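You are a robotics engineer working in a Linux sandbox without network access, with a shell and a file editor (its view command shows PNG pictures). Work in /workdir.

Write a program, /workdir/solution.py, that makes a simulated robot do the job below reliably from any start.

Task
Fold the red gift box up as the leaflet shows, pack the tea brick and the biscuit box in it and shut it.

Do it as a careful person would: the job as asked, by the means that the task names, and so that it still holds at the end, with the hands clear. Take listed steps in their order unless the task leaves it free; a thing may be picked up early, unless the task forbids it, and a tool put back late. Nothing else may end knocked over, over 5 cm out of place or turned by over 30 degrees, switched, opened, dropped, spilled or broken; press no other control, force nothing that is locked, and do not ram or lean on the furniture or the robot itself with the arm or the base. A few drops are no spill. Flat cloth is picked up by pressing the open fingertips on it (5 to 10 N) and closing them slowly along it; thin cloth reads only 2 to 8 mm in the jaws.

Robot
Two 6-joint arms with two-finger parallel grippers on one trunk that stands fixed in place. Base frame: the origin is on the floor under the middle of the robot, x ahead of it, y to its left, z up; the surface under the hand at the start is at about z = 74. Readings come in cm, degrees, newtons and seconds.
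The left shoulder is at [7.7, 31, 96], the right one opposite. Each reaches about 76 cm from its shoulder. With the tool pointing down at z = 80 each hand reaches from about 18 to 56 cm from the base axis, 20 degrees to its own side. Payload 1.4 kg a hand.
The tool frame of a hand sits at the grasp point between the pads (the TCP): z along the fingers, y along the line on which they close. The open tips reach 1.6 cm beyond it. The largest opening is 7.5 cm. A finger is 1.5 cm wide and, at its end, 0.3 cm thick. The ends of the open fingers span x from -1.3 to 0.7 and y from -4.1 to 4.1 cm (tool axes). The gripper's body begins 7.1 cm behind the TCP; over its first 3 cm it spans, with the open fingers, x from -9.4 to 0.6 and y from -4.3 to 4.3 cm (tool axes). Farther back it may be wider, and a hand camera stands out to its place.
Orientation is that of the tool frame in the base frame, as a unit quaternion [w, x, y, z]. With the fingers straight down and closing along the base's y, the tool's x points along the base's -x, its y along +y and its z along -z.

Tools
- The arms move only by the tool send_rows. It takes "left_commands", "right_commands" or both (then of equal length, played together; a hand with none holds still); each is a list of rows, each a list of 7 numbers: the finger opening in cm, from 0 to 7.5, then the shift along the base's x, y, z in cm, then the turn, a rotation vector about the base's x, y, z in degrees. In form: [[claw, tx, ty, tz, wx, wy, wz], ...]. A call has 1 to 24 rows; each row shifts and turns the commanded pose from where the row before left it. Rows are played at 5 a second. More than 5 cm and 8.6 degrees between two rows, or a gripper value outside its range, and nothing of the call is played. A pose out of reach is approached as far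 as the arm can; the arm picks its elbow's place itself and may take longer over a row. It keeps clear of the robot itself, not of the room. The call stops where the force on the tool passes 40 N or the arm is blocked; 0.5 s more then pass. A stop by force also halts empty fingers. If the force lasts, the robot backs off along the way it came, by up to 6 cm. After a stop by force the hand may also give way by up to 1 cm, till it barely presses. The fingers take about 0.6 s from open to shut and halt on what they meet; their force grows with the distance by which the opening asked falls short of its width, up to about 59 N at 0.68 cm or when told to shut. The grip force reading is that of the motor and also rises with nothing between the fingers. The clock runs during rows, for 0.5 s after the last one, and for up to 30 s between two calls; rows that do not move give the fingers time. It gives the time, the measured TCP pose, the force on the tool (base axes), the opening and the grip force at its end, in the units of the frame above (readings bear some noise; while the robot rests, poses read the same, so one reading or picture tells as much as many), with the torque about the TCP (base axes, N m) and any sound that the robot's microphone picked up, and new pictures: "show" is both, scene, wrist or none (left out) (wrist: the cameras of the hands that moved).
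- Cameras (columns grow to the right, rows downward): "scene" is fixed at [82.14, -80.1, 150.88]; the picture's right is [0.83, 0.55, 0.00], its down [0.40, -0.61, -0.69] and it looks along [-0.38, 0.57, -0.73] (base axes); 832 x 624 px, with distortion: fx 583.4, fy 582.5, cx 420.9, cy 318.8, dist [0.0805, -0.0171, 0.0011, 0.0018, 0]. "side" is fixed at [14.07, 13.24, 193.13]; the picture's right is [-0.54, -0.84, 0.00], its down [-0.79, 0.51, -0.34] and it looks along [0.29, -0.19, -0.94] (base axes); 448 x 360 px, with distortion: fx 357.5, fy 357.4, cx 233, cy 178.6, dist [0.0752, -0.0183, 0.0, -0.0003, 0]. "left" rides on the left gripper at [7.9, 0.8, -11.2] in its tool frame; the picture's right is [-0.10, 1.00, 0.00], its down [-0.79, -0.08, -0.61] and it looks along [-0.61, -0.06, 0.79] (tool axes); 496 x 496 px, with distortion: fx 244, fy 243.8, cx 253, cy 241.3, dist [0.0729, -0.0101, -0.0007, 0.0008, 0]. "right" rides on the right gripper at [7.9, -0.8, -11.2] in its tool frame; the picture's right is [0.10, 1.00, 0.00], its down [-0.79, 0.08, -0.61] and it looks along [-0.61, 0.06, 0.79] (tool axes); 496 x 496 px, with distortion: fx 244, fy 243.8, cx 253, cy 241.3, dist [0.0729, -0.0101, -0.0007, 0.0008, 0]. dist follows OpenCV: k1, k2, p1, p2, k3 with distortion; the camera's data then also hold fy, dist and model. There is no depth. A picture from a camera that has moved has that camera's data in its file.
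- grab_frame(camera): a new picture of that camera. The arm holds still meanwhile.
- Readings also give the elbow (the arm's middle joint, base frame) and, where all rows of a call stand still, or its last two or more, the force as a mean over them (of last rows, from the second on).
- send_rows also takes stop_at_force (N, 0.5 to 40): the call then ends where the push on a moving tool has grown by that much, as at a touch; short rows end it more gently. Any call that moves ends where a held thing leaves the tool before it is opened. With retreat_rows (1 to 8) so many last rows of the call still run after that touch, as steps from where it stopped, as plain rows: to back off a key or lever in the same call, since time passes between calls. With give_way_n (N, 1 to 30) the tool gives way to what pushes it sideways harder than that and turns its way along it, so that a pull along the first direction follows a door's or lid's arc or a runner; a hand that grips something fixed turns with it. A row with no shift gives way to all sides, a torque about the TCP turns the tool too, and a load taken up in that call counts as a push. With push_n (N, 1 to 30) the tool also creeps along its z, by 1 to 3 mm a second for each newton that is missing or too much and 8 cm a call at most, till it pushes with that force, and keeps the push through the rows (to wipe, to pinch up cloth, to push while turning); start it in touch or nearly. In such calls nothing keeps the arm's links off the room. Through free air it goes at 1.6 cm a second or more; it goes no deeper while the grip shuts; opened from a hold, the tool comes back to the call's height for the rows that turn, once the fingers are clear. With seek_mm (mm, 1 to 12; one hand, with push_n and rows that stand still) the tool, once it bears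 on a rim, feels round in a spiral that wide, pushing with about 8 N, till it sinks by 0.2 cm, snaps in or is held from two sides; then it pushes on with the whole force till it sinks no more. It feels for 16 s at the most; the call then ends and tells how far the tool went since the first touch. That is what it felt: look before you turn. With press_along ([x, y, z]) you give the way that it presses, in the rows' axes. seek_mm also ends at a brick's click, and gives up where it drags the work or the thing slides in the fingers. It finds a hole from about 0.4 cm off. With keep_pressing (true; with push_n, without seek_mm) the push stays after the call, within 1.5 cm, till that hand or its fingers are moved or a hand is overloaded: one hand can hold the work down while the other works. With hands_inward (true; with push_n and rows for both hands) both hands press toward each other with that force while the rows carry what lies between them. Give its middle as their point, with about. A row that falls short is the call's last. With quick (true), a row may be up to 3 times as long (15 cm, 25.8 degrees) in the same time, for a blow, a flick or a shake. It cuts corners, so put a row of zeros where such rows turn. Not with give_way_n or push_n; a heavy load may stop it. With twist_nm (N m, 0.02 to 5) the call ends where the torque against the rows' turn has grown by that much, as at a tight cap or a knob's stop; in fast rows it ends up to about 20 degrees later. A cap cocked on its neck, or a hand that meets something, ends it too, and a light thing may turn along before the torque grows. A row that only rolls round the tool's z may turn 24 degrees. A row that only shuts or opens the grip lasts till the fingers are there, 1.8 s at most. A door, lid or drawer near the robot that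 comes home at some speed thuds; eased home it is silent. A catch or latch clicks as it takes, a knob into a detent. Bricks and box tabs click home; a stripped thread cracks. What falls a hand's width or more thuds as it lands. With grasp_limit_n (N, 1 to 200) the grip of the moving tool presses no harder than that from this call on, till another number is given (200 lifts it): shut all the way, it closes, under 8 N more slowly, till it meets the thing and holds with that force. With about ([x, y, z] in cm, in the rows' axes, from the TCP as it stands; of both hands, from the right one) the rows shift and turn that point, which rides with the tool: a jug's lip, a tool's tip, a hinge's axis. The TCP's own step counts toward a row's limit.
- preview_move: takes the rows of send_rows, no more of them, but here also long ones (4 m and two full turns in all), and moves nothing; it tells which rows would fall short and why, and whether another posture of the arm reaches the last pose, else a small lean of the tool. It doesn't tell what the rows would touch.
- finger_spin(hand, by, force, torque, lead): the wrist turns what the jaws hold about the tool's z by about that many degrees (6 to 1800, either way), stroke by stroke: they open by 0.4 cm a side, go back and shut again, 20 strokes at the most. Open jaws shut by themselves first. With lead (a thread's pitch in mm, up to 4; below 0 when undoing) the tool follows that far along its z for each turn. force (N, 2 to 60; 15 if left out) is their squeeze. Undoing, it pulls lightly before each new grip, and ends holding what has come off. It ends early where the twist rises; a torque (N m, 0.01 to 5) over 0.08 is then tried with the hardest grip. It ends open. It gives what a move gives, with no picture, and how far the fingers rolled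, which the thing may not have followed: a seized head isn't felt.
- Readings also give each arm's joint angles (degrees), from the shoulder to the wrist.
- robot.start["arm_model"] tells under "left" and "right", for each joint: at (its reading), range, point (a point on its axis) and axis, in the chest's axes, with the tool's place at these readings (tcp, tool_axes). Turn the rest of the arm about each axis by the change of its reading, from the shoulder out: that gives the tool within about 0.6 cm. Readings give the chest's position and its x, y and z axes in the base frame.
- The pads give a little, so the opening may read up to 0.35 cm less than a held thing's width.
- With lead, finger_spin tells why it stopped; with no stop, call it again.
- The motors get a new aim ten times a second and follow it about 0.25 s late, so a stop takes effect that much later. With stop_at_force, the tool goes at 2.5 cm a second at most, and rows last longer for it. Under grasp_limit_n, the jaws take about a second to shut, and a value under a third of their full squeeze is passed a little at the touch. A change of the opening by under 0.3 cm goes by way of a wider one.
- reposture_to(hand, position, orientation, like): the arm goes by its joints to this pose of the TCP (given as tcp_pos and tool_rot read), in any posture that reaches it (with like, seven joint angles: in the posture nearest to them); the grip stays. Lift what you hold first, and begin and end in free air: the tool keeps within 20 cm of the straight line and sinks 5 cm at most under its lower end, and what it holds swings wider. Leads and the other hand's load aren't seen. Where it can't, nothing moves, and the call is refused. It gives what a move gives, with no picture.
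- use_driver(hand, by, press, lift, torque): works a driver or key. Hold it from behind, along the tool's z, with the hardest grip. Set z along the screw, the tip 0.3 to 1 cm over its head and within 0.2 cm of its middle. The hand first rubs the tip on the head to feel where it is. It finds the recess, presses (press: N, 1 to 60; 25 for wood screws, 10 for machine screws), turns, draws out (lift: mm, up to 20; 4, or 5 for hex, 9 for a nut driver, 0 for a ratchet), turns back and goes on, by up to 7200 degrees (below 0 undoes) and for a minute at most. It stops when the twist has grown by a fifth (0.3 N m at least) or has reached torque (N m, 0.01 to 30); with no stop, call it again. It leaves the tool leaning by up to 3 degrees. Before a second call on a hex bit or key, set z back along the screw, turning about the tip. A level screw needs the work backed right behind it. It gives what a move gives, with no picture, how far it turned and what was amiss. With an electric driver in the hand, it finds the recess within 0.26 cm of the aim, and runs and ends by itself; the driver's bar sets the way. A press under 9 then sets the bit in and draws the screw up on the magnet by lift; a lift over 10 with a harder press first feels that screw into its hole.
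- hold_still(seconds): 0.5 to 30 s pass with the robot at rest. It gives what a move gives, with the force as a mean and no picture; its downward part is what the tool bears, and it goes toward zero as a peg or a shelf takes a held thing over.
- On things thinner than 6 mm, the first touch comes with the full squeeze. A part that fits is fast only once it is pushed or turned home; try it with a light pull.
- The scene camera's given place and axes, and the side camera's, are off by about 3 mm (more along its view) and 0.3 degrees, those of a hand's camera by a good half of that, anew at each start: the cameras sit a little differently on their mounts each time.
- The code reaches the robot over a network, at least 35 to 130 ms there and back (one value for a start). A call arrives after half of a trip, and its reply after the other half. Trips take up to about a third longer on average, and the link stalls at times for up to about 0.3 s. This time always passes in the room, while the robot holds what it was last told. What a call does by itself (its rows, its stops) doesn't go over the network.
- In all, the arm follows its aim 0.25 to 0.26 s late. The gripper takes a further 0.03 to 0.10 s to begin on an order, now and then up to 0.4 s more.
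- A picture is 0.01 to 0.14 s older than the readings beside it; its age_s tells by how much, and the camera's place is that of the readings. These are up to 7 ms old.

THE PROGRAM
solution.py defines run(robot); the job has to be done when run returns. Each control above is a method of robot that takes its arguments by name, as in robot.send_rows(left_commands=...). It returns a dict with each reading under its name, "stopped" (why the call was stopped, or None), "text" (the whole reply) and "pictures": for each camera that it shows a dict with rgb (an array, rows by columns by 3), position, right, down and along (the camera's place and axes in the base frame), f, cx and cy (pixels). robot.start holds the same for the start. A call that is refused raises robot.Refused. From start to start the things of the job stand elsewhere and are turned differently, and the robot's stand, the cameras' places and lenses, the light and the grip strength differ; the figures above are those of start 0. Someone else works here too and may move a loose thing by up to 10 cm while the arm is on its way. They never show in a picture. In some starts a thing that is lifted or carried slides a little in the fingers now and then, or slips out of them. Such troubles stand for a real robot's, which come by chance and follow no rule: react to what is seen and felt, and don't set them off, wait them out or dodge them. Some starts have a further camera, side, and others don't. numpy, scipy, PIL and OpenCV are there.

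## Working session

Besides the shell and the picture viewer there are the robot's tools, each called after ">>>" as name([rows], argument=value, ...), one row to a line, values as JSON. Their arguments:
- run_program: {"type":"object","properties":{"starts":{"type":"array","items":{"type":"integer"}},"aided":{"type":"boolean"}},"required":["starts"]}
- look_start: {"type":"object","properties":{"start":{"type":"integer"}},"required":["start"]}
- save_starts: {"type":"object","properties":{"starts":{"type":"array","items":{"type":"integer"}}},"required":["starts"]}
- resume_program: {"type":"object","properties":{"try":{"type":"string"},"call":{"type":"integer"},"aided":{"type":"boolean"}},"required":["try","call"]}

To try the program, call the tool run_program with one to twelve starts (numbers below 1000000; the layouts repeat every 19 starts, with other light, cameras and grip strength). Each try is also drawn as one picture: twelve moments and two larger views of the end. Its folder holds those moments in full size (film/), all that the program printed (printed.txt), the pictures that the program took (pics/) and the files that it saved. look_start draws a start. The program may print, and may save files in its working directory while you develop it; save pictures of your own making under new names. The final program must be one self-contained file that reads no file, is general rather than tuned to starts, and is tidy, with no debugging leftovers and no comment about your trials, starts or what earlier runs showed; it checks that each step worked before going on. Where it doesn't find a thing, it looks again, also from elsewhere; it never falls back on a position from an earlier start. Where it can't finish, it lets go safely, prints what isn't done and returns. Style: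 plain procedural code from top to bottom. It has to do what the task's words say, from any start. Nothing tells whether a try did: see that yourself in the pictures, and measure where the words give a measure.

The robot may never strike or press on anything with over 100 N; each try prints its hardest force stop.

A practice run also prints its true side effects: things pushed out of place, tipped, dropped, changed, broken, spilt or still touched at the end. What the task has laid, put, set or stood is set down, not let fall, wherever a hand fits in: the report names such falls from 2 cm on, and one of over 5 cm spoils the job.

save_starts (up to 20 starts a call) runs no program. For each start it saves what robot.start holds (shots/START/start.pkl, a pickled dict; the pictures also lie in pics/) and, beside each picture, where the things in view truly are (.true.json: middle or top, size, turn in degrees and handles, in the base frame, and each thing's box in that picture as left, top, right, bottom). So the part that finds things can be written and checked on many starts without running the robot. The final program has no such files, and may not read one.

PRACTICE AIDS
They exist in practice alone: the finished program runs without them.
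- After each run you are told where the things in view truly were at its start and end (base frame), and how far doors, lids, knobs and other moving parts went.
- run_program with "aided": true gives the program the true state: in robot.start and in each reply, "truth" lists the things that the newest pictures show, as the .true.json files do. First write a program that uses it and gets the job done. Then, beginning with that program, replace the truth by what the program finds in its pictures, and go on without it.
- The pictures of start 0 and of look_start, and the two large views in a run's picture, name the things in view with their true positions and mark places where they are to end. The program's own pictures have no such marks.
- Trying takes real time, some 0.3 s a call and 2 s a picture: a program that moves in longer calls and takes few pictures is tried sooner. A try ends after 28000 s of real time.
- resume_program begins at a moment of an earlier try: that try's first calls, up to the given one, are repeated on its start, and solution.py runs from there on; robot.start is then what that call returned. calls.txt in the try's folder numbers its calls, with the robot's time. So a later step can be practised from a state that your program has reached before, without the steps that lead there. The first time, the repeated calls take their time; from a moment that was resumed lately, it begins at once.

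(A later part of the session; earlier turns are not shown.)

```bash
cd /workdir; wc -l dev/*.py; cat build.sh
```

```text
    47 dev/L.py
    20 dev/a1.py
    42 dev/a2.py
    11 dev/a3.py
    39 dev/common.py
    98 dev/dbg.py
   144 dev/dry.py
    54 dev/e.py
    18 dev/e1.py
    19 dev/e2.py
    18 dev/e3.py
    33 dev/e4.py
    21 dev/e5.py
    19 dev/e6.py
    43 dev/e7.py
    13 dev/e_190.py
    22 dev/e_cal.py
   192 dev/est.py
   120 dev/find.py
   228 dev/front.py
    96 dev/k.py
    24 dev/kin0.py
    29 dev/m0.py
   201 dev/mot.py
    57 dev/pack.py
     4 dev/q.py
    33 dev/shape.py
   610 dev/steps.py
   491 dev/steps_060.py
   165 dev/steps_old.py
    31 dev/t1.py
    26 dev/t2.py
    18 dev/t3.py
    12 dev/t4.py
   170 dev/v.py
  3168 total
#!/bin/bash
cd /workdir; cat dev/k.py dev/v.py dev/est.py dev/find.py dev/mot.py dev/shape.py dev/steps.py dev/front.py dev/pack.py dev/dbg.py "$@" > solution.py; python3 -m py_compile solution.py
```

```bash
cd /workdir; cat dev/k.py dev/mot.py
```

```text
import re

import numpy as np
import cv2
from scipy.optimize import least_squares, minimize
from scipy.spatial.transform import Rotation as Rot

HANDS = ("left", "right")
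SIDE = {"left": 1.0, "right": -1.0}
TABLE_Z = 74.0

# ---------------------------------------------------------------- arm kinematics
JOINT_LO = np.array([-148.0, -88.0, 17.0, -88.0, 2.0, -118.0])  # the elbow is kept short of straight
JOINT_HI = np.array([173.0, 118.0, 175.0, 88.0, 178.0, 118.0])
UPPER, FORE_X, FORE_Z, WRIST = 26.4, 24.5, 6.0, 7.4
TCP_FROM_WRIST = np.array([4.4, 0.0, 16.63])
DOWN = np.diag([-1.0, 1.0, -1.0])


def rot_x(a):
    c, s = np.cos(np.radians(a)), np.sin(np.radians(a))
    return np.array([[1, 0, 0], [0, c, -s], [0, s, c]])


def rot_y(a):
    c, s = np.cos(np.radians(a)), np.sin(np.radians(a))
    return np.array([[c, 0, s], [0, 1, 0], [-s, 0, c]])


def rot_z(a):
    c, s = np.cos(np.radians(a)), np.sin(np.radians(a))
    return np.array([[c, -s, 0], [s, c, 0], [0, 0, 1]])


def arm_chain(hand, q):
    """Points on the six joint axes, the axes, and the tool's place and axes."""
    s = SIDE[hand]
    base = np.array([6.0, 30.0 * s, 96.0])
    r1 = rot_z(-s * q[0])
    shoulder = base + r1[:, 0] * 2.0
    r2 = r1 @ rot_y(q[1])
    elbow = shoulder + r2[:, 2] * UPPER
    r3 = r2 @ rot_y(q[2] - 90)
    pitch = elbow + r3 @ [FORE_X, 0, FORE_Z]
    r4 = r3 @ rot_y(q[3] - 90)
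    wrist = pitch - r4[:, 2] * WRIST
    r5 = r4 @ rot_x(s * (q[4] - 90))
    tool = r5 @ rot_z(s * q[5]) @ DOWN
    points = np.array([base, shoulder, elbow, pitch, wrist, wrist])
    axes = np.array([[0, 0, -s], r1[:, 1], r1[:, 1], r1[:, 1], s * r4[:, 0], s * r5[:, 2]])
    return points, axes, wrist + tool @ TCP_FROM_WRIST, tool


def forward(hand, q):
    return arm_chain(hand, q)[2:]


def inverse(hand, pos, tool):
    """Elbow-up joint angles for a tool pose; the elbow straightens where it is too far."""
    s = SIDE[hand]
    w = pos - tool @ TCP_FROM_WRIST - [6.0, 30.0 * s, 96.0]
    swing = np.degrees(np.arctan2(w[1], w[0]))
    m = rot_z(-swing) @ tool @ DOWN
    lean = np.degrees(np.arctan2(m[0, 2], m[2, 2]))
    yaw = -np.degrees(np.arcsin(np.clip(m[1, 2], -1, 1)))
    roll = np.degrees(np.arctan2(m[1, 0], m[1, 1]))
    x = np.hypot(w[0], w[1]) - 2.0 + WRIST * np.sin(np.radians(lean))
    z = w[2] + WRIST * np.cos(np.radians(lean))
    fore, d = np.hypot(FORE_X, FORE_Z), np.hypot(x, z)
    bend = np.degrees(np.arccos(np.clip((d * d - UPPER ** 2 - fore ** 2) / (2 * UPPER * fore), -1, 1)))
    lift = np.degrees(np.arctan2(x, z) - np.arctan2(fore * np.sin(np.radians(bend)), UPPER + fore * np.cos(np.radians(bend))))
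    elbow = bend + np.degrees(np.arctan2(FORE_Z, FORE_X))
    return np.array([-s * swing, lift, elbow, lean + 180 - lift - elbow, 90 + s * yaw, s * roll])


def joint_room(q):
    """Degrees left to the nearest joint limit."""
    return min(np.min(q - JOINT_LO), np.min(JOINT_HI - q))


def read_joints(reply, hand):
    return np.delete(np.array(reply[hand + "_joint angles"], float), 2)


def read_pose(reply, hand):
    w, x, y, z = reply[hand + "_tool_rot"]
    return np.array(reply[hand + "_tcp_pos"], float), Rot.from_quat([x, y, z, w]).as_matrix()


def tool_axes(yaw, pitch=0.0, roll=0.0):
    """Fingers down, turned by yaw; pitch leans the tips toward the yaw direction, roll to its left."""
    return rot_z(yaw) @ rot_y(-pitch) @ rot_x(roll) @ DOWN


def turn_between(a, b):
    return Rot.from_matrix(b @ a.T).as_rotvec(degrees=True)

# ---------------------------------------------------------------- moving
STICK = np.array([0.24, 0.8, 0.6, 0.45, 0.5, 0.42])  # degrees by which friction holds each joint back
STIFF = np.array([70.0, 70.0, 80.0, 14.0, 14.0, 8.0])  # N m per radian of each joint's servo
TIP = np.array([0.0, 0.0, 1.75])  # end of the shut fingers in the tool frame
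NO_FORCE = np.zeros(3)


class Trouble(Exception):
    pass


def to_base(point):
    """A point of the box frame (z from the table up) in the base frame."""
    return rot_z(place()[2]) @ np.asarray(point, float) + [place()[0], place()[1], TABLE_Z]


def to_box(point):
    return rot_z(place()[2]).T @ (point - [place()[0], place()[1], TABLE_Z])


def way(point, lean, gap=0.0, finger=0, force=NO_FORCE, at=(0, 0, 0)):
    """A waypoint in the box frame: the fingertips (or that of one finger) on a point, pushing with a force."""
    turn = rot_z(place()[2])
    tool = turn @ (lean if np.ndim(lean) == 2 else tool_axes(*lean))
    return to_base(point) - tool @ (TIP + [0, finger * gap / 2, 0] + at), tool, gap, turn @ np.asarray(force, float)


def aimed(hand):
    return (*true_chain(hand, S["want"][hand], S["x"])[2:], S["gap"][hand], S["push"][hand])


def reachable(hand, pose, room=2.0):
    return joint_room(joints_for(hand, *pose[:2])) >= room


def joints_near(hand, pos, tool):
    """Joint readings for a pose. At a joint's limit the fingertips keep their place and the tool leans otherwise."""
    q = joints_for(hand, pos, tool)
    if joint_room(q) >= 2:
        return q

    def misses(joints):
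        got_pos, got_tool = true_chain(hand, joints, S["x"])[2:]
        return np.r_[20 * (got_pos + got_tool @ TIP - pos - tool @ TIP), turn_between(tool, got_tool) / 2]

    best = least_squares(misses, np.clip(q, JOINT_LO + 2.1, JOINT_HI - 2.1), bounds=(JOINT_LO + 2, JOINT_HI - 2), xtol=1e-4)
    eased(hand, q, np.linalg.norm(best.fun) * 2)
    if np.linalg.norm(best.fun) > 9:
        raise Trouble("a pose lies out of the %s arm's reach" % hand)
    return best.x


def lead_for(hand, q, force):
    """Degrees by which the joints must be led for the fingertips to push with this force."""
    points, axes, pos, tool = arm_chain(hand, q)
    return np.degrees(np.sum(axes * np.cross(pos + tool @ TIP - points, force), 1) / 100 / STIFF)


def rows_to(poses):
    """Rows for send_rows through lists of (position, axes, opening), and the entry that each row heads for."""
    rows, heads = {hand: [] for hand in poses}, []
    for k in range(len(next(iter(poses.values())))):
        steps = {}
        for hand, track in poses.items():
            old = track[k - 1] if k else S["aim"][hand]
            steps[hand] = np.r_[track[k][0] - old[0], turn_between(old[1], track[k][1])]
        parts = int(max(max(np.linalg.norm(v[:3]) / 4.8, np.linalg.norm(v[3:]) / 8.4) for v in steps.values())) + 1
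        if len(heads) + parts > 24:
            break
        heads += [k] * parts
        for hand, v in steps.items():
            rows[hand] += [[float(poses[hand][k][2]), *(float(c) for c in v / parts)]] * parts
    return rows, heads


def check_reach(reply):
    """Note the hands whose rows were cut short; a little is borne, more ends the step."""
    for key in [key for key in reply if "out of reach" in key]:
        S["cut_short"].update(hand for hand in HANDS if hand in key)
        dev(key + reply[key])
        if any(float(cm) > 1 or float(turn) > 4 for cm, turn in re.findall(r"by ([\d.]+) cm and ([\d.]+) deg", reply[key])):
            raise Trouble(key)


def regain_aim():
    """In free air, put the commanded pose of a hand that was cut short back where it is taken to be."""
    while S["cut_short"]:
        hand = S["cut_short"].pop()
        pos, tool = S["aim"][hand]
        S["reply"] = S["robot"].reposture_to(hand=hand, position=pos.tolist(), like=S["reply"][hand + "_joint angles"],
                                             orientation=np.roll(Rot.from_matrix(tool).as_quat(), 1).tolist())
        note(S["reply"], {})


def play(tracks, show="none", **options):
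    """Run lists of (joints, opening, force), one to a row, leading each joint by its friction and its load."""
    poses = {hand: [] for hand in tracks}
    for hand, track in tracks.items():
        S["extra"][hand] = NO_FORCE
        for q, gap, force in track:
            S["drag"][hand] = np.clip(S["drag"][hand] + (q - S["want"][hand]) / 0.1, -1, 1)
            led = np.clip(q + STICK * S["drag"][hand] + lead_for(hand, q, force), JOINT_LO + 0.5, JOINT_HI - 0.5)
            poses[hand].append((*forward(hand, led), gap))
            S["want"][hand], S["gap"][hand], S["push"][hand] = q, gap, force
    while True:
        rows, heads = rows_to(poses)
        left = len(next(iter(poses.values()))) - heads[-1] - 1
        reply = S["reply"] = S["robot"].send_rows(show="none" if left else show, **options,
                                                  **{hand + "_commands": rows[hand] for hand in rows})
        why, done = reply["stopped"], heads[-1] + 1
        S["clicks"] += reply.get("heard", "").count("click")
        if not why:
            S["aim"].update({hand: track[done - 1][:2] for hand, track in poses.items()})
        elif "left the tool" in why and not S["load"]:
            row = re.search(r"row (\d+)", why)
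            done = heads[min(int(row.group(1)), len(heads)) - 1] if row else 0
            for hand in HANDS:
                poses.setdefault(hand, [(*S["aim"][hand], S["gap"][hand])] * (heads[-1] + 1 + left))
                S["aim"][hand] = read_pose(reply, hand)
        else:
            for hand in HANDS:
                S["aim"][hand], S["want"][hand] = read_pose(reply, hand), read_joints(reply, hand)
                S["drag"][hand], S["push"][hand] = np.zeros(6), NO_FORCE
            note(reply, tracks)
            raise Trouble(why)
        note(reply, tracks)
        check_reach(reply)
        poses = {hand: track[done:] for hand, track in poses.items()}
        if not left and not why:
            return reply


def move(speed=12.0, rest=0, show="none", squeeze=None, **paths):
    """Take the hands through lists of waypoints, in straight lines and in step with each other."""
    paths = {hand: [aimed(hand)] + (path if isinstance(path, list) else [path]) for hand, path in paths.items()}
    tracks = {hand: [] for hand in paths}
    for k in range(1, max(len(path) for path in paths.values())):
        legs = {hand: (path[min(k - 1, len(path) - 1)], path[min(k, len(path) - 1)]) for hand, path in paths.items()}
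        count = max(max(np.linalg.norm(b[0] - a[0]) * 5 / speed, np.linalg.norm(turn_between(a[1], b[1])) / min(6.0, speed),
                        abs(b[2] - a[2]) / 2.0, np.linalg.norm(b[3] - a[3]) / 6.0) for a, b in legs.values())
        count = max(1, int(np.ceil(count - 1e-6)))
        for hand, (a, b) in legs.items():
            turn = turn_between(a[1], b[1])
            for f in np.arange(1, count + 1) / count:
                tool = turned(turn * f) @ a[1]
                tip = (a[0] + a[1] @ TIP) * (1 - f) + (b[0] + b[1] @ TIP) * f
                tracks[hand].append((joints_near(hand, tip - tool @ TIP, tool), a[2] + (b[2] - a[2]) * f, a[3] + (b[3] - a[3]) * f))
    for hand, track in tracks.items():
        track += [track[-1] if track else (S["want"][hand], S["gap"][hand], S["push"][hand])] * rest
    return play(tracks, show, **({"grasp_limit_n": squeeze} if squeeze else {}))


def swing(rest=0, show="none", **targets):
    """Take the hands to waypoints through free air, turning the joints evenly."""
    goal = {hand: joints_near(hand, *target[:2]) for hand, target in targets.items()}
    count = 1
    while True:
        tracks = {hand: [S["want"][hand] + (q - S["want"][hand]) * i / count for i in range(count + 1)]
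                  for hand, q in goal.items()}
        poses = [[forward(hand, q) for q in track] for hand, track in tracks.items()]
        if all(np.linalg.norm(b[0] - a[0]) < 3.2 and np.linalg.norm(turn_between(a[1], b[1])) < 6.0
               for row in poses for a, b in zip(row, row[1:])):
            break
        count += 1
    return play({hand: [(q, targets[hand][2], NO_FORCE) for q in track[1:] + [track[-1]] * rest]
                 for hand, track in tracks.items()}, show)


def tip_now(hand, finger=0, at=(0, 0, 0)):
    pos, tool = hand_pose(hand)
    return to_box(pos + tool @ (TIP + [0, finger * S["gap"][hand] / 2, 0] + at))


def tip_aimed(hand, finger=0, at=(0, 0, 0)):
    pos, tool = aimed(hand)[:2]
    return to_box(pos + tool @ (TIP + [0, finger * S["gap"][hand] / 2, 0] + at))


def missing_force(hand):
    """The further push (box frame) that would bring the fingertips to where they are aimed."""
    q = S["want"][hand]
    points, axes, pos, tool = arm_chain(hand, q)
    levers = np.cross(axes, pos + tool @ TIP - points)
    give = levers.T @ (levers / STIFF[:, None]) / 100
    return rot_z(-place()[2]) @ np.linalg.solve(give, rot_z(place()[2]) @ (tip_aimed(hand) - tip_now(hand)))


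def nudge(hand, waypoint, speed=8.0, gain=0.7, most=12.0):
    """Go to a waypoint against an unknown load, with the push that was missing at the ones before."""
    extra = S["extra"][hand]
    move(speed, **{hand: (*waypoint[:3], waypoint[3] + extra)})
    trace(hand)
    S["extra"][hand] = extra + gain * rot_z(place()[2]) @ missing_force(hand)
    if np.linalg.norm(S["extra"][hand]) > most:
        raise Trouble("the %s hand is held back" % hand)


def wait(seconds):
    S["reply"] = S["robot"].hold_still(seconds=seconds)
    note(S["reply"], {})
```

```bash
cd /workdir; sed -n 1,320p dev/steps.py
```

```text
# ---------------------------------------------------------------- steps
WORK_PLACE = np.array([38.3, 11.0, 0.0])  # where both arms reach all round the box
PAD = (0.6, 0, 0)  # the corner of a fingertip that a forward lean sets on the table


def both(make):
    return {hand: make(hand) for hand in HANDS}


def other(hand):
    return HANDS[hand == "left"]


def set_place(value):
    S["x"][PLACE_AT:PLACE_AT + 3] = value


def guess(spread, **folds):
    for name, value in folds.items():
        expect(ANGLE_AT[name.replace("_", " ")], value, spread)


def stops(start, end, step):
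    return np.linspace(start, end, int(abs(end - start) / step) + 2)[1:]


def turned_about(waypoint, point, turn, gap=None, force=NO_FORCE):
    """A waypoint carried round a point of the box frame."""
    frame = rot_z(place()[2])
    r, c = frame @ turn @ frame.T, to_base(point)
    return c + r @ (waypoint[0] - c), r @ waypoint[1], waypoint[2] if gap is None else gap, frame @ np.asarray(force, float)


def raised(hand, by, gap=None):
    pos, tool, old_gap, _ = aimed(hand)
    return pos + [0, 0, by], tool, old_gap if gap is None else gap, NO_FORCE


def look(*doubted):
    """Fit the box to the last pictures. A doubted panel may stand anywhere, not just where it is expected."""
    views = views_of(S["reply"])
    for name in doubted:
        index, expected = ANGLE_AT[name], angles()[name]
        covers = {angle: cover(views, {index: angle}) for angle in np.arange(expected, -10, -12)}
        best = max(covers, key=covers.get, default=expected)
        dev("doubt " + name, expected, *(c - covers[expected] for c in covers.values()))
        if best != expected and covers[best] > covers[expected] + 12:
            expect(index, best, 7)
    kept = S["x"].copy(), S["cov"].copy()
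    share = fit_views(views)
    seen(share)
    if share < 0.3:
        S["x"], S["cov"] = kept
        figures = range(PLACE_AT, PLACE_AT + 3)
        simplex = place() + np.vstack([np.zeros(3), np.diag([4.0, 4.0, 12.0])])
        set_place(minimize(lambda p: -cover(views, dict(zip(figures, p))), place(), method="Nelder-Mead",
                           options={"initial_simplex": simplex, "xatol": 0.3, "fatol": 5}).x)
        loosen_place(1.0, 3.0)
        share = fit_views(views)
        seen(share)
        if share < 0.15:
            raise Trouble("the box is not to be made out")


def edge_way(hand, x, crease, r, angle, force=(0, 0), out=0.0, z0=0.0, drag=NO_FORCE):
    """One fingertip at the end of a flap that stands at this angle; the force is inward and upward."""
    s = SIDE[hand]
    point = (x, s * (crease + r * np.cos(angle * RAD) + out), z0 + r * np.sin(angle * RAD))
    stretch = np.clip(np.linalg.norm(to_base(point)[:2] - (6, 30 * s)) - 48, 0, 15)
    tool = rot_x(s * 0.33 * angle) @ tool_axes(7 * s, 7 + 0.22 * angle + 2 * stretch, -9 * s)
    return way(point, tool, 3.4, int(s), np.array([0, -s * force[0], force[1]]) + drag, PAD)


def edge_tip(hand):
    return tip_now(hand, int(SIDE[hand]), PAD)


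def over_ends(x, reach):
    return both(lambda h: edge_way(h, x, reach, 0, 0, out=1.2, z0=5))


def land_at_ends(x, reach):
    """Set a fingertip of each hand on the table at opposite ends of the blank."""
    move(8, **both(lambda h: edge_way(h, x, reach, 0, 0, out=1.2, z0=1.0)))
    move(1.5, **both(lambda h: edge_way(h, x, reach, 0, 0, (0, -3), 1.2)))


def leave_ends(x, reach):
    move(8, **both(lambda h: edge_way(h, x, reach, 0, 0, out=2.5, z0=max(edge_tip(h)[2], 0.3))))
    move(12, 1, "both", **both(lambda h: raised(h, 8)))
    loosen_place(0.7, 2.5)


def pry(x, crease, r, lift, knee, angle, squeeze=9.0):
    """Squeeze the blank end to end and bend both flaps up by the friction on their ends."""
    def edge(hand, a, force):
        return edge_way(hand, x, crease, r, a, force, 0.0, z0[hand])

    def load(a):
        return squeeze, min(lift, 0.6 + a * lift / knee) / np.cos(a * RAD) - squeeze * np.tan(a * RAD)

    swing(**over_ends(x, crease + r))
    land_at_ends(x, crease + r)
    move(3, 1, **both(lambda h: [edge_way(h, x, crease, r, 0, (inward, -5)) for inward in (4, squeeze)]))
    z0 = both(lambda h: edge_tip(h)[2])
    asked, got = both(lambda h: 0.0), both(lambda h: 0.0)
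    for _ in range(11):
        for h in HANDS:
            asked[h] += np.clip(0.9 * (angle + 3 - got[h]), 0, 8)
        move(3, 1, **both(lambda h: edge(h, asked[h], load(got[h]))))
        got = both(lambda h: np.degrees(np.arcsin(np.clip((edge_tip(h)[2] - z0[h]) / r, 0, 1))))
        dev("pry", *got.values())
        slipped = edge_tip("left")[1] - edge_tip("right")[1] < sum(crease + r * np.cos(got[h] * RAD) for h in HANDS) - 3
        if slipped or min(got.values()) > angle - 2:
            break
    move(3, **both(lambda h: [edge(h, got[h] - 15, load(got[h] - 15)), edge(h, got[h] - 15, (0, 0))]))
    leave_ends(x, crease + r)


def press(hand, point, lean, force):
    """Hold the box down with shut fingertips."""
    swing(**{hand: way((*point, 8), lean)})
    move(8, **{hand: way((*point, 1.3), lean)})
    move(1.5, **{hand: way((*point, 0.5), lean, force=(0, 0, -3))})
    move(8, **{hand: way((*point, 0.5), lean, force=(0, 0, -force))})


def aside(hand, gap=0.0):
    return way((-3, 21 * SIDE[hand], 17), (-45 * SIDE[hand], 25, 0), gap)


def step_back(*doubted):
    """Lift both hands off, take them aside and see how the box stands."""
    move(14, **both(lambda h: [raised(h, 0), raised(h, max(0.0, 9.5 - tip_aimed(h)[2]))]))
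    swing(1, "none" if S["cut_short"] else "both", **both(lambda h: aside(h, S["gap"][h])))
    if S["cut_short"]:
        regain_aim()
        swing(1, "both", **both(lambda h: aside(h, S["gap"][h])))
    loosen_place(0.5, 1.5)
    look(*doubted)


def let_go():
    """Stop pushing and open fingers that may hold card."""
    S["load"] = None
    move(10, 2, **both(lambda h: [raised(h, 0), raised(h, 0, max(S["gap"][h], 3.0))]))


def pinched(hand, what, least=0.09):
    dev("pinch " + what, S["reply"][hand + "_finger_gap"] * 100)
    if S["reply"][hand + "_finger_gap"] < least and "DRY" not in globals():
        raise Trouble("the fingers missed the " + what)


def fold(step, hand, name, least):
    """Work a panel till it stays at this angle at least."""
    for S["tries"] in range(3):
        mark(step.__name__ + " " + hand)
        before = angles()[name]
        try:
            step(hand)
        except Trouble as trouble:
            print("%s: %s" % (name, trouble))
            guess(8, **{name: max(before, min(angles()[name] / 2, least - 5))})
            let_go()
        step_back(name)
        if angles()[name] >= least:
            return
    raise Trouble("the %s does not stay folded" % name)


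def crease_back_ear(hand):
    """Fold a back ear flat onto the lying wall, so that it springs back to upright."""
    s, name = SIDE[hand], hand + " back ear"

    def behind(angle, force=0.0):
        along, normal = rot_x(s * angle) @ [0, s, 0], rot_x(s * angle) @ [0, 0, 1]
        lean = (10 * s, 0, -s * np.interp(angle, (90, 170), (35, 15)))
        return way([9, 9.5 * s, 0.15] + 4.2 * along - 0.45 * normal, lean, force=force * normal)

    press(other(hand), (9, -3 * s), (-30 * s, 3, 17 * s), 18)
    swing(**{hand: way((9, 18 * s, 5), (10 * s, 0, -35 * s))})
    move(8, **{hand: [way((9, y * s, 0.6), (10 * s, 0, -35 * s)) for y in (16.5, 14.2)]})
    guess(4, **{name: 172})
    move(10, **{hand: [behind(a, 2) for a in stops(15, 174, 15)]})
    wait(0.5)
    guess(6, **{name: 92})
    move(12, **{hand: [behind(a) for a in stops(174, 75, 20)]})


def grip_ear(hand, tilt, pitch, up=2.6):
    """Take a standing back ear between the pads; the wall stands at this tilt."""
    s, e = SIDE[hand], angles()[hand + " back ear"]

    def on_ear(back, gap):
        point = [5.9, 0, 0.15] + rot_y(-tilt) @ [up, s * (9.5 + 3.5 * np.cos(e * RAD)), 2.8]
        return way(point, (0, pitch, 0), gap, at=(0, 0, back))

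    if np.linalg.norm(on_ear(0, 4)[0] - aimed(hand)[0]) > 7:
        swing(**{hand: on_ear(6, 4)})
    move(10, **{hand: on_ear(0, 4)})
    move(10, 3, **{hand: on_ear(0, 0)})
    pinched(hand, "back ear")
    return aimed(hand)


def loosen_front(hand):
    """Keep the front wall on the table and tip the floor up by a back ear, which starts the front crease."""
    s, holder = SIDE[hand], other(hand)
    lean = (80 * s, 38, 6 * s)
    press(holder, (-8.3, -1 * s), lean, 15)
    grip = grip_ear(hand, 0, -8)

    def tipped(angle, force=0.0):
        return turned_about(grip, (-5.9, 0, 0.15), rot_y(-angle), force=rot_y(-angle - 15) @ [0, 0, force])

    move(8, 3, **{hand: [tipped(a, 2.5) for a in stops(0, 58, 10)]})
    dev("tipped")
    move(10, **{hand: [tipped(a, 0.5) for a in stops(58, 22, 10)]})
    guess(6, front=26)
    move(8, **{holder: [raised(holder, 0), way((-9, -3 * s, 7), lean)]})
    move(8, **{hand: [tipped(a) for a in stops(22, 0, 10)]})
    move(10, 2, **{hand: raised(hand, 0, 4)})


def crease_front_wall(hand, depth=152):
    """Fold the front wall down over the floor with the nearer of the open fingers."""
    s, start = SIDE[hand], angles()["front"]

    def behind(angle, force=0.0, r=None):
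        along, normal = rot_y(angle) @ [-1, 0, 0], rot_y(angle) @ [0, 0, 1]
        r = np.interp(angle, (30, 90), (5.7, 5.0)) if r is None else r
        lean = (-90 * s, 30, s * np.interp(angle, (50, 110), (25, 10)))
        return way([-5.9, 4.5 * s, 0.15] + r * along - 0.4 * normal, lean, 7.5, -int(s), force * normal)

    press(other(hand), (2.6, -4.5 * s), (20 * s, 14, 25 * s), 22)
    swing(**{hand: raised_from(behind(start - 12, r=7.3), 7)})
    move(8, **{hand: behind(start - 12, r=7.3)})
    for angle in (start - 8, *stops(start - 8, depth, 16), depth):
        guess(5, front=max(angle, start))
        nudge(hand, behind(angle, np.interp(angle, (start - 8, 55, 130, 150), (0, 4, 4, 9))), most=20)
    wait(12)
    guess(6, front=0.57 * depth)
    move(10, **{hand: [behind(a, np.interp(a, (90, depth), (0, 3))) for a in stops(depth, 75, 20)]})
    guess(5, left_front_ear=-13, right_front_ear=-13)


def raised_from(waypoint, by):
    return (waypoint[0] + [0, 0, by], *waypoint[1:])


def crease_front_ear(hand, depth=152):
    """Pinch a front ear from above and twist it round toward its standing wall."""
    s, name = SIDE[hand], hand + " front ear"

    def held(angle, gap, z=3.3, lead=0.0):
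        point = [-5.9, 9.5 * s, z] + rot_z(-s * angle) @ [0, 4.0 * s, 0]
        return way(point, (s * (90 - angle - lead), 0, 0), gap)

    press(other(hand), (0, -13 * s), (10 * s, 5, 15 * s), 15)
    start = (-12, -32, 15)[S["tries"]]
    swing(**{hand: held(start, 6.5, 10, 20 - start)})
    move(10, **{hand: held(start, 6.5, 3.3, 20 - start)})
    move(8, 2, **{hand: held(20, 0)})
    pinched(hand, name)
    guess(4, **{name: depth})
    move(8, **{hand: [held(a, 0) for a in stops(20, depth, 12)]})
    pinched(hand, name)
    wait(15)
    guess(6, **{name: 0.58 * depth})
    move(10, **{hand: [held(a, 0) for a in stops(depth, 0.58 * depth, 12)]})
    move(10, 1, **{hand: raised(hand, 0, 3)})
    guess(3, front=angles()["front"])


def guess_side(hand, spread, outer, fold):
    guess(spread, **{hand + " outer": outer, hand + " top": fold / 2, hand + " inner": fold / 2})


def on_flap(hand, outer, fold, roll, gap=0.0, force=0.0, r=4.6):
    """The inner fingertip behind the inner wall of a side flap that is bent by these angles."""
    s = SIDE[hand]
    point = np.array([-0.4 - max(roll, 0) * (0.03 + 0.004 * gap), 9.83 * s, 0.15])
    for length, angle in ((6.49, outer), (0.69, outer + fold / 2), (r, outer + fold)):
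        point += rot_x(s * angle) @ [0, s * length, 0]
    normal = rot_x(s * (outer + fold)) @ [0, 0, 1]
    return way(point - 0.4 * normal, (0, 30, -s * roll), gap, -int(s), force * normal)


def raise_side(hand, gap):
    """Get under a side flap, stand it up and start its fold. A push low on the inner wall breaks the lower crease first."""
    s = SIDE[hand]
    swing(**{hand: way((-1.4, 26 * s, 5), (0, 30, -35 * s))})
    move(8, **{hand: [way((-1.4, y * s, 0.8), (0, 30, -35 * s)) for y in (25, 22.6)]})
    guess_side(hand, 5, 90, 20)
    move(10, **{hand: [on_flap(hand, a, 20, 35, force=1.0, r=np.interp(a, (50, 90), (4.6, 2.3))) for a in stops(4, 90, 15)]})
    move(8, 1, **{hand: on_flap(hand, 90, 22, 30, gap, 1.5, 2.3)})
    move(4, 1, **{hand: [on_flap(hand, 90, fold, 30, gap, force, 2.3) for fold, force in ((30, 4), (42, 6.5), (55, 6.5))]})
    trace(hand)


def bend_side(hand):
    """Bend a side flap so far that it stays half rolled, and will pass inside the lid's wing."""
    press(other(hand), (-0.5, -4 * SIDE[hand]), (0, 12, 12 * SIDE[hand]), 24)
    raise_side(hand, 0.0)
    guess_side(hand, 5, 90, 65)
    move(8, **{hand: on_flap(hand, 90, 66, 28, force=3.5, r=3.5)})
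    trace(hand)
    wait(3)
    guess_side(hand, 8, 50, 38)
    move(10, **{hand: [on_flap(hand, 80, 55, 28), on_flap(hand, 60, 40, 30), on_flap(hand, 42, 30, 30)]})


def crank_back_wall(hand, start, end, pitch):
    """Turn the back wall up by one of its ears."""
    grip = grip_ear(hand, start, pitch, 3.4)

    def cranked(angle, force):
        return turned_about(grip, (5.9, 0, 0.15), rot_y(start - angle), force=rot_y(-angle - 37) @ [-0.5 * angle / 10, 0, force])
```

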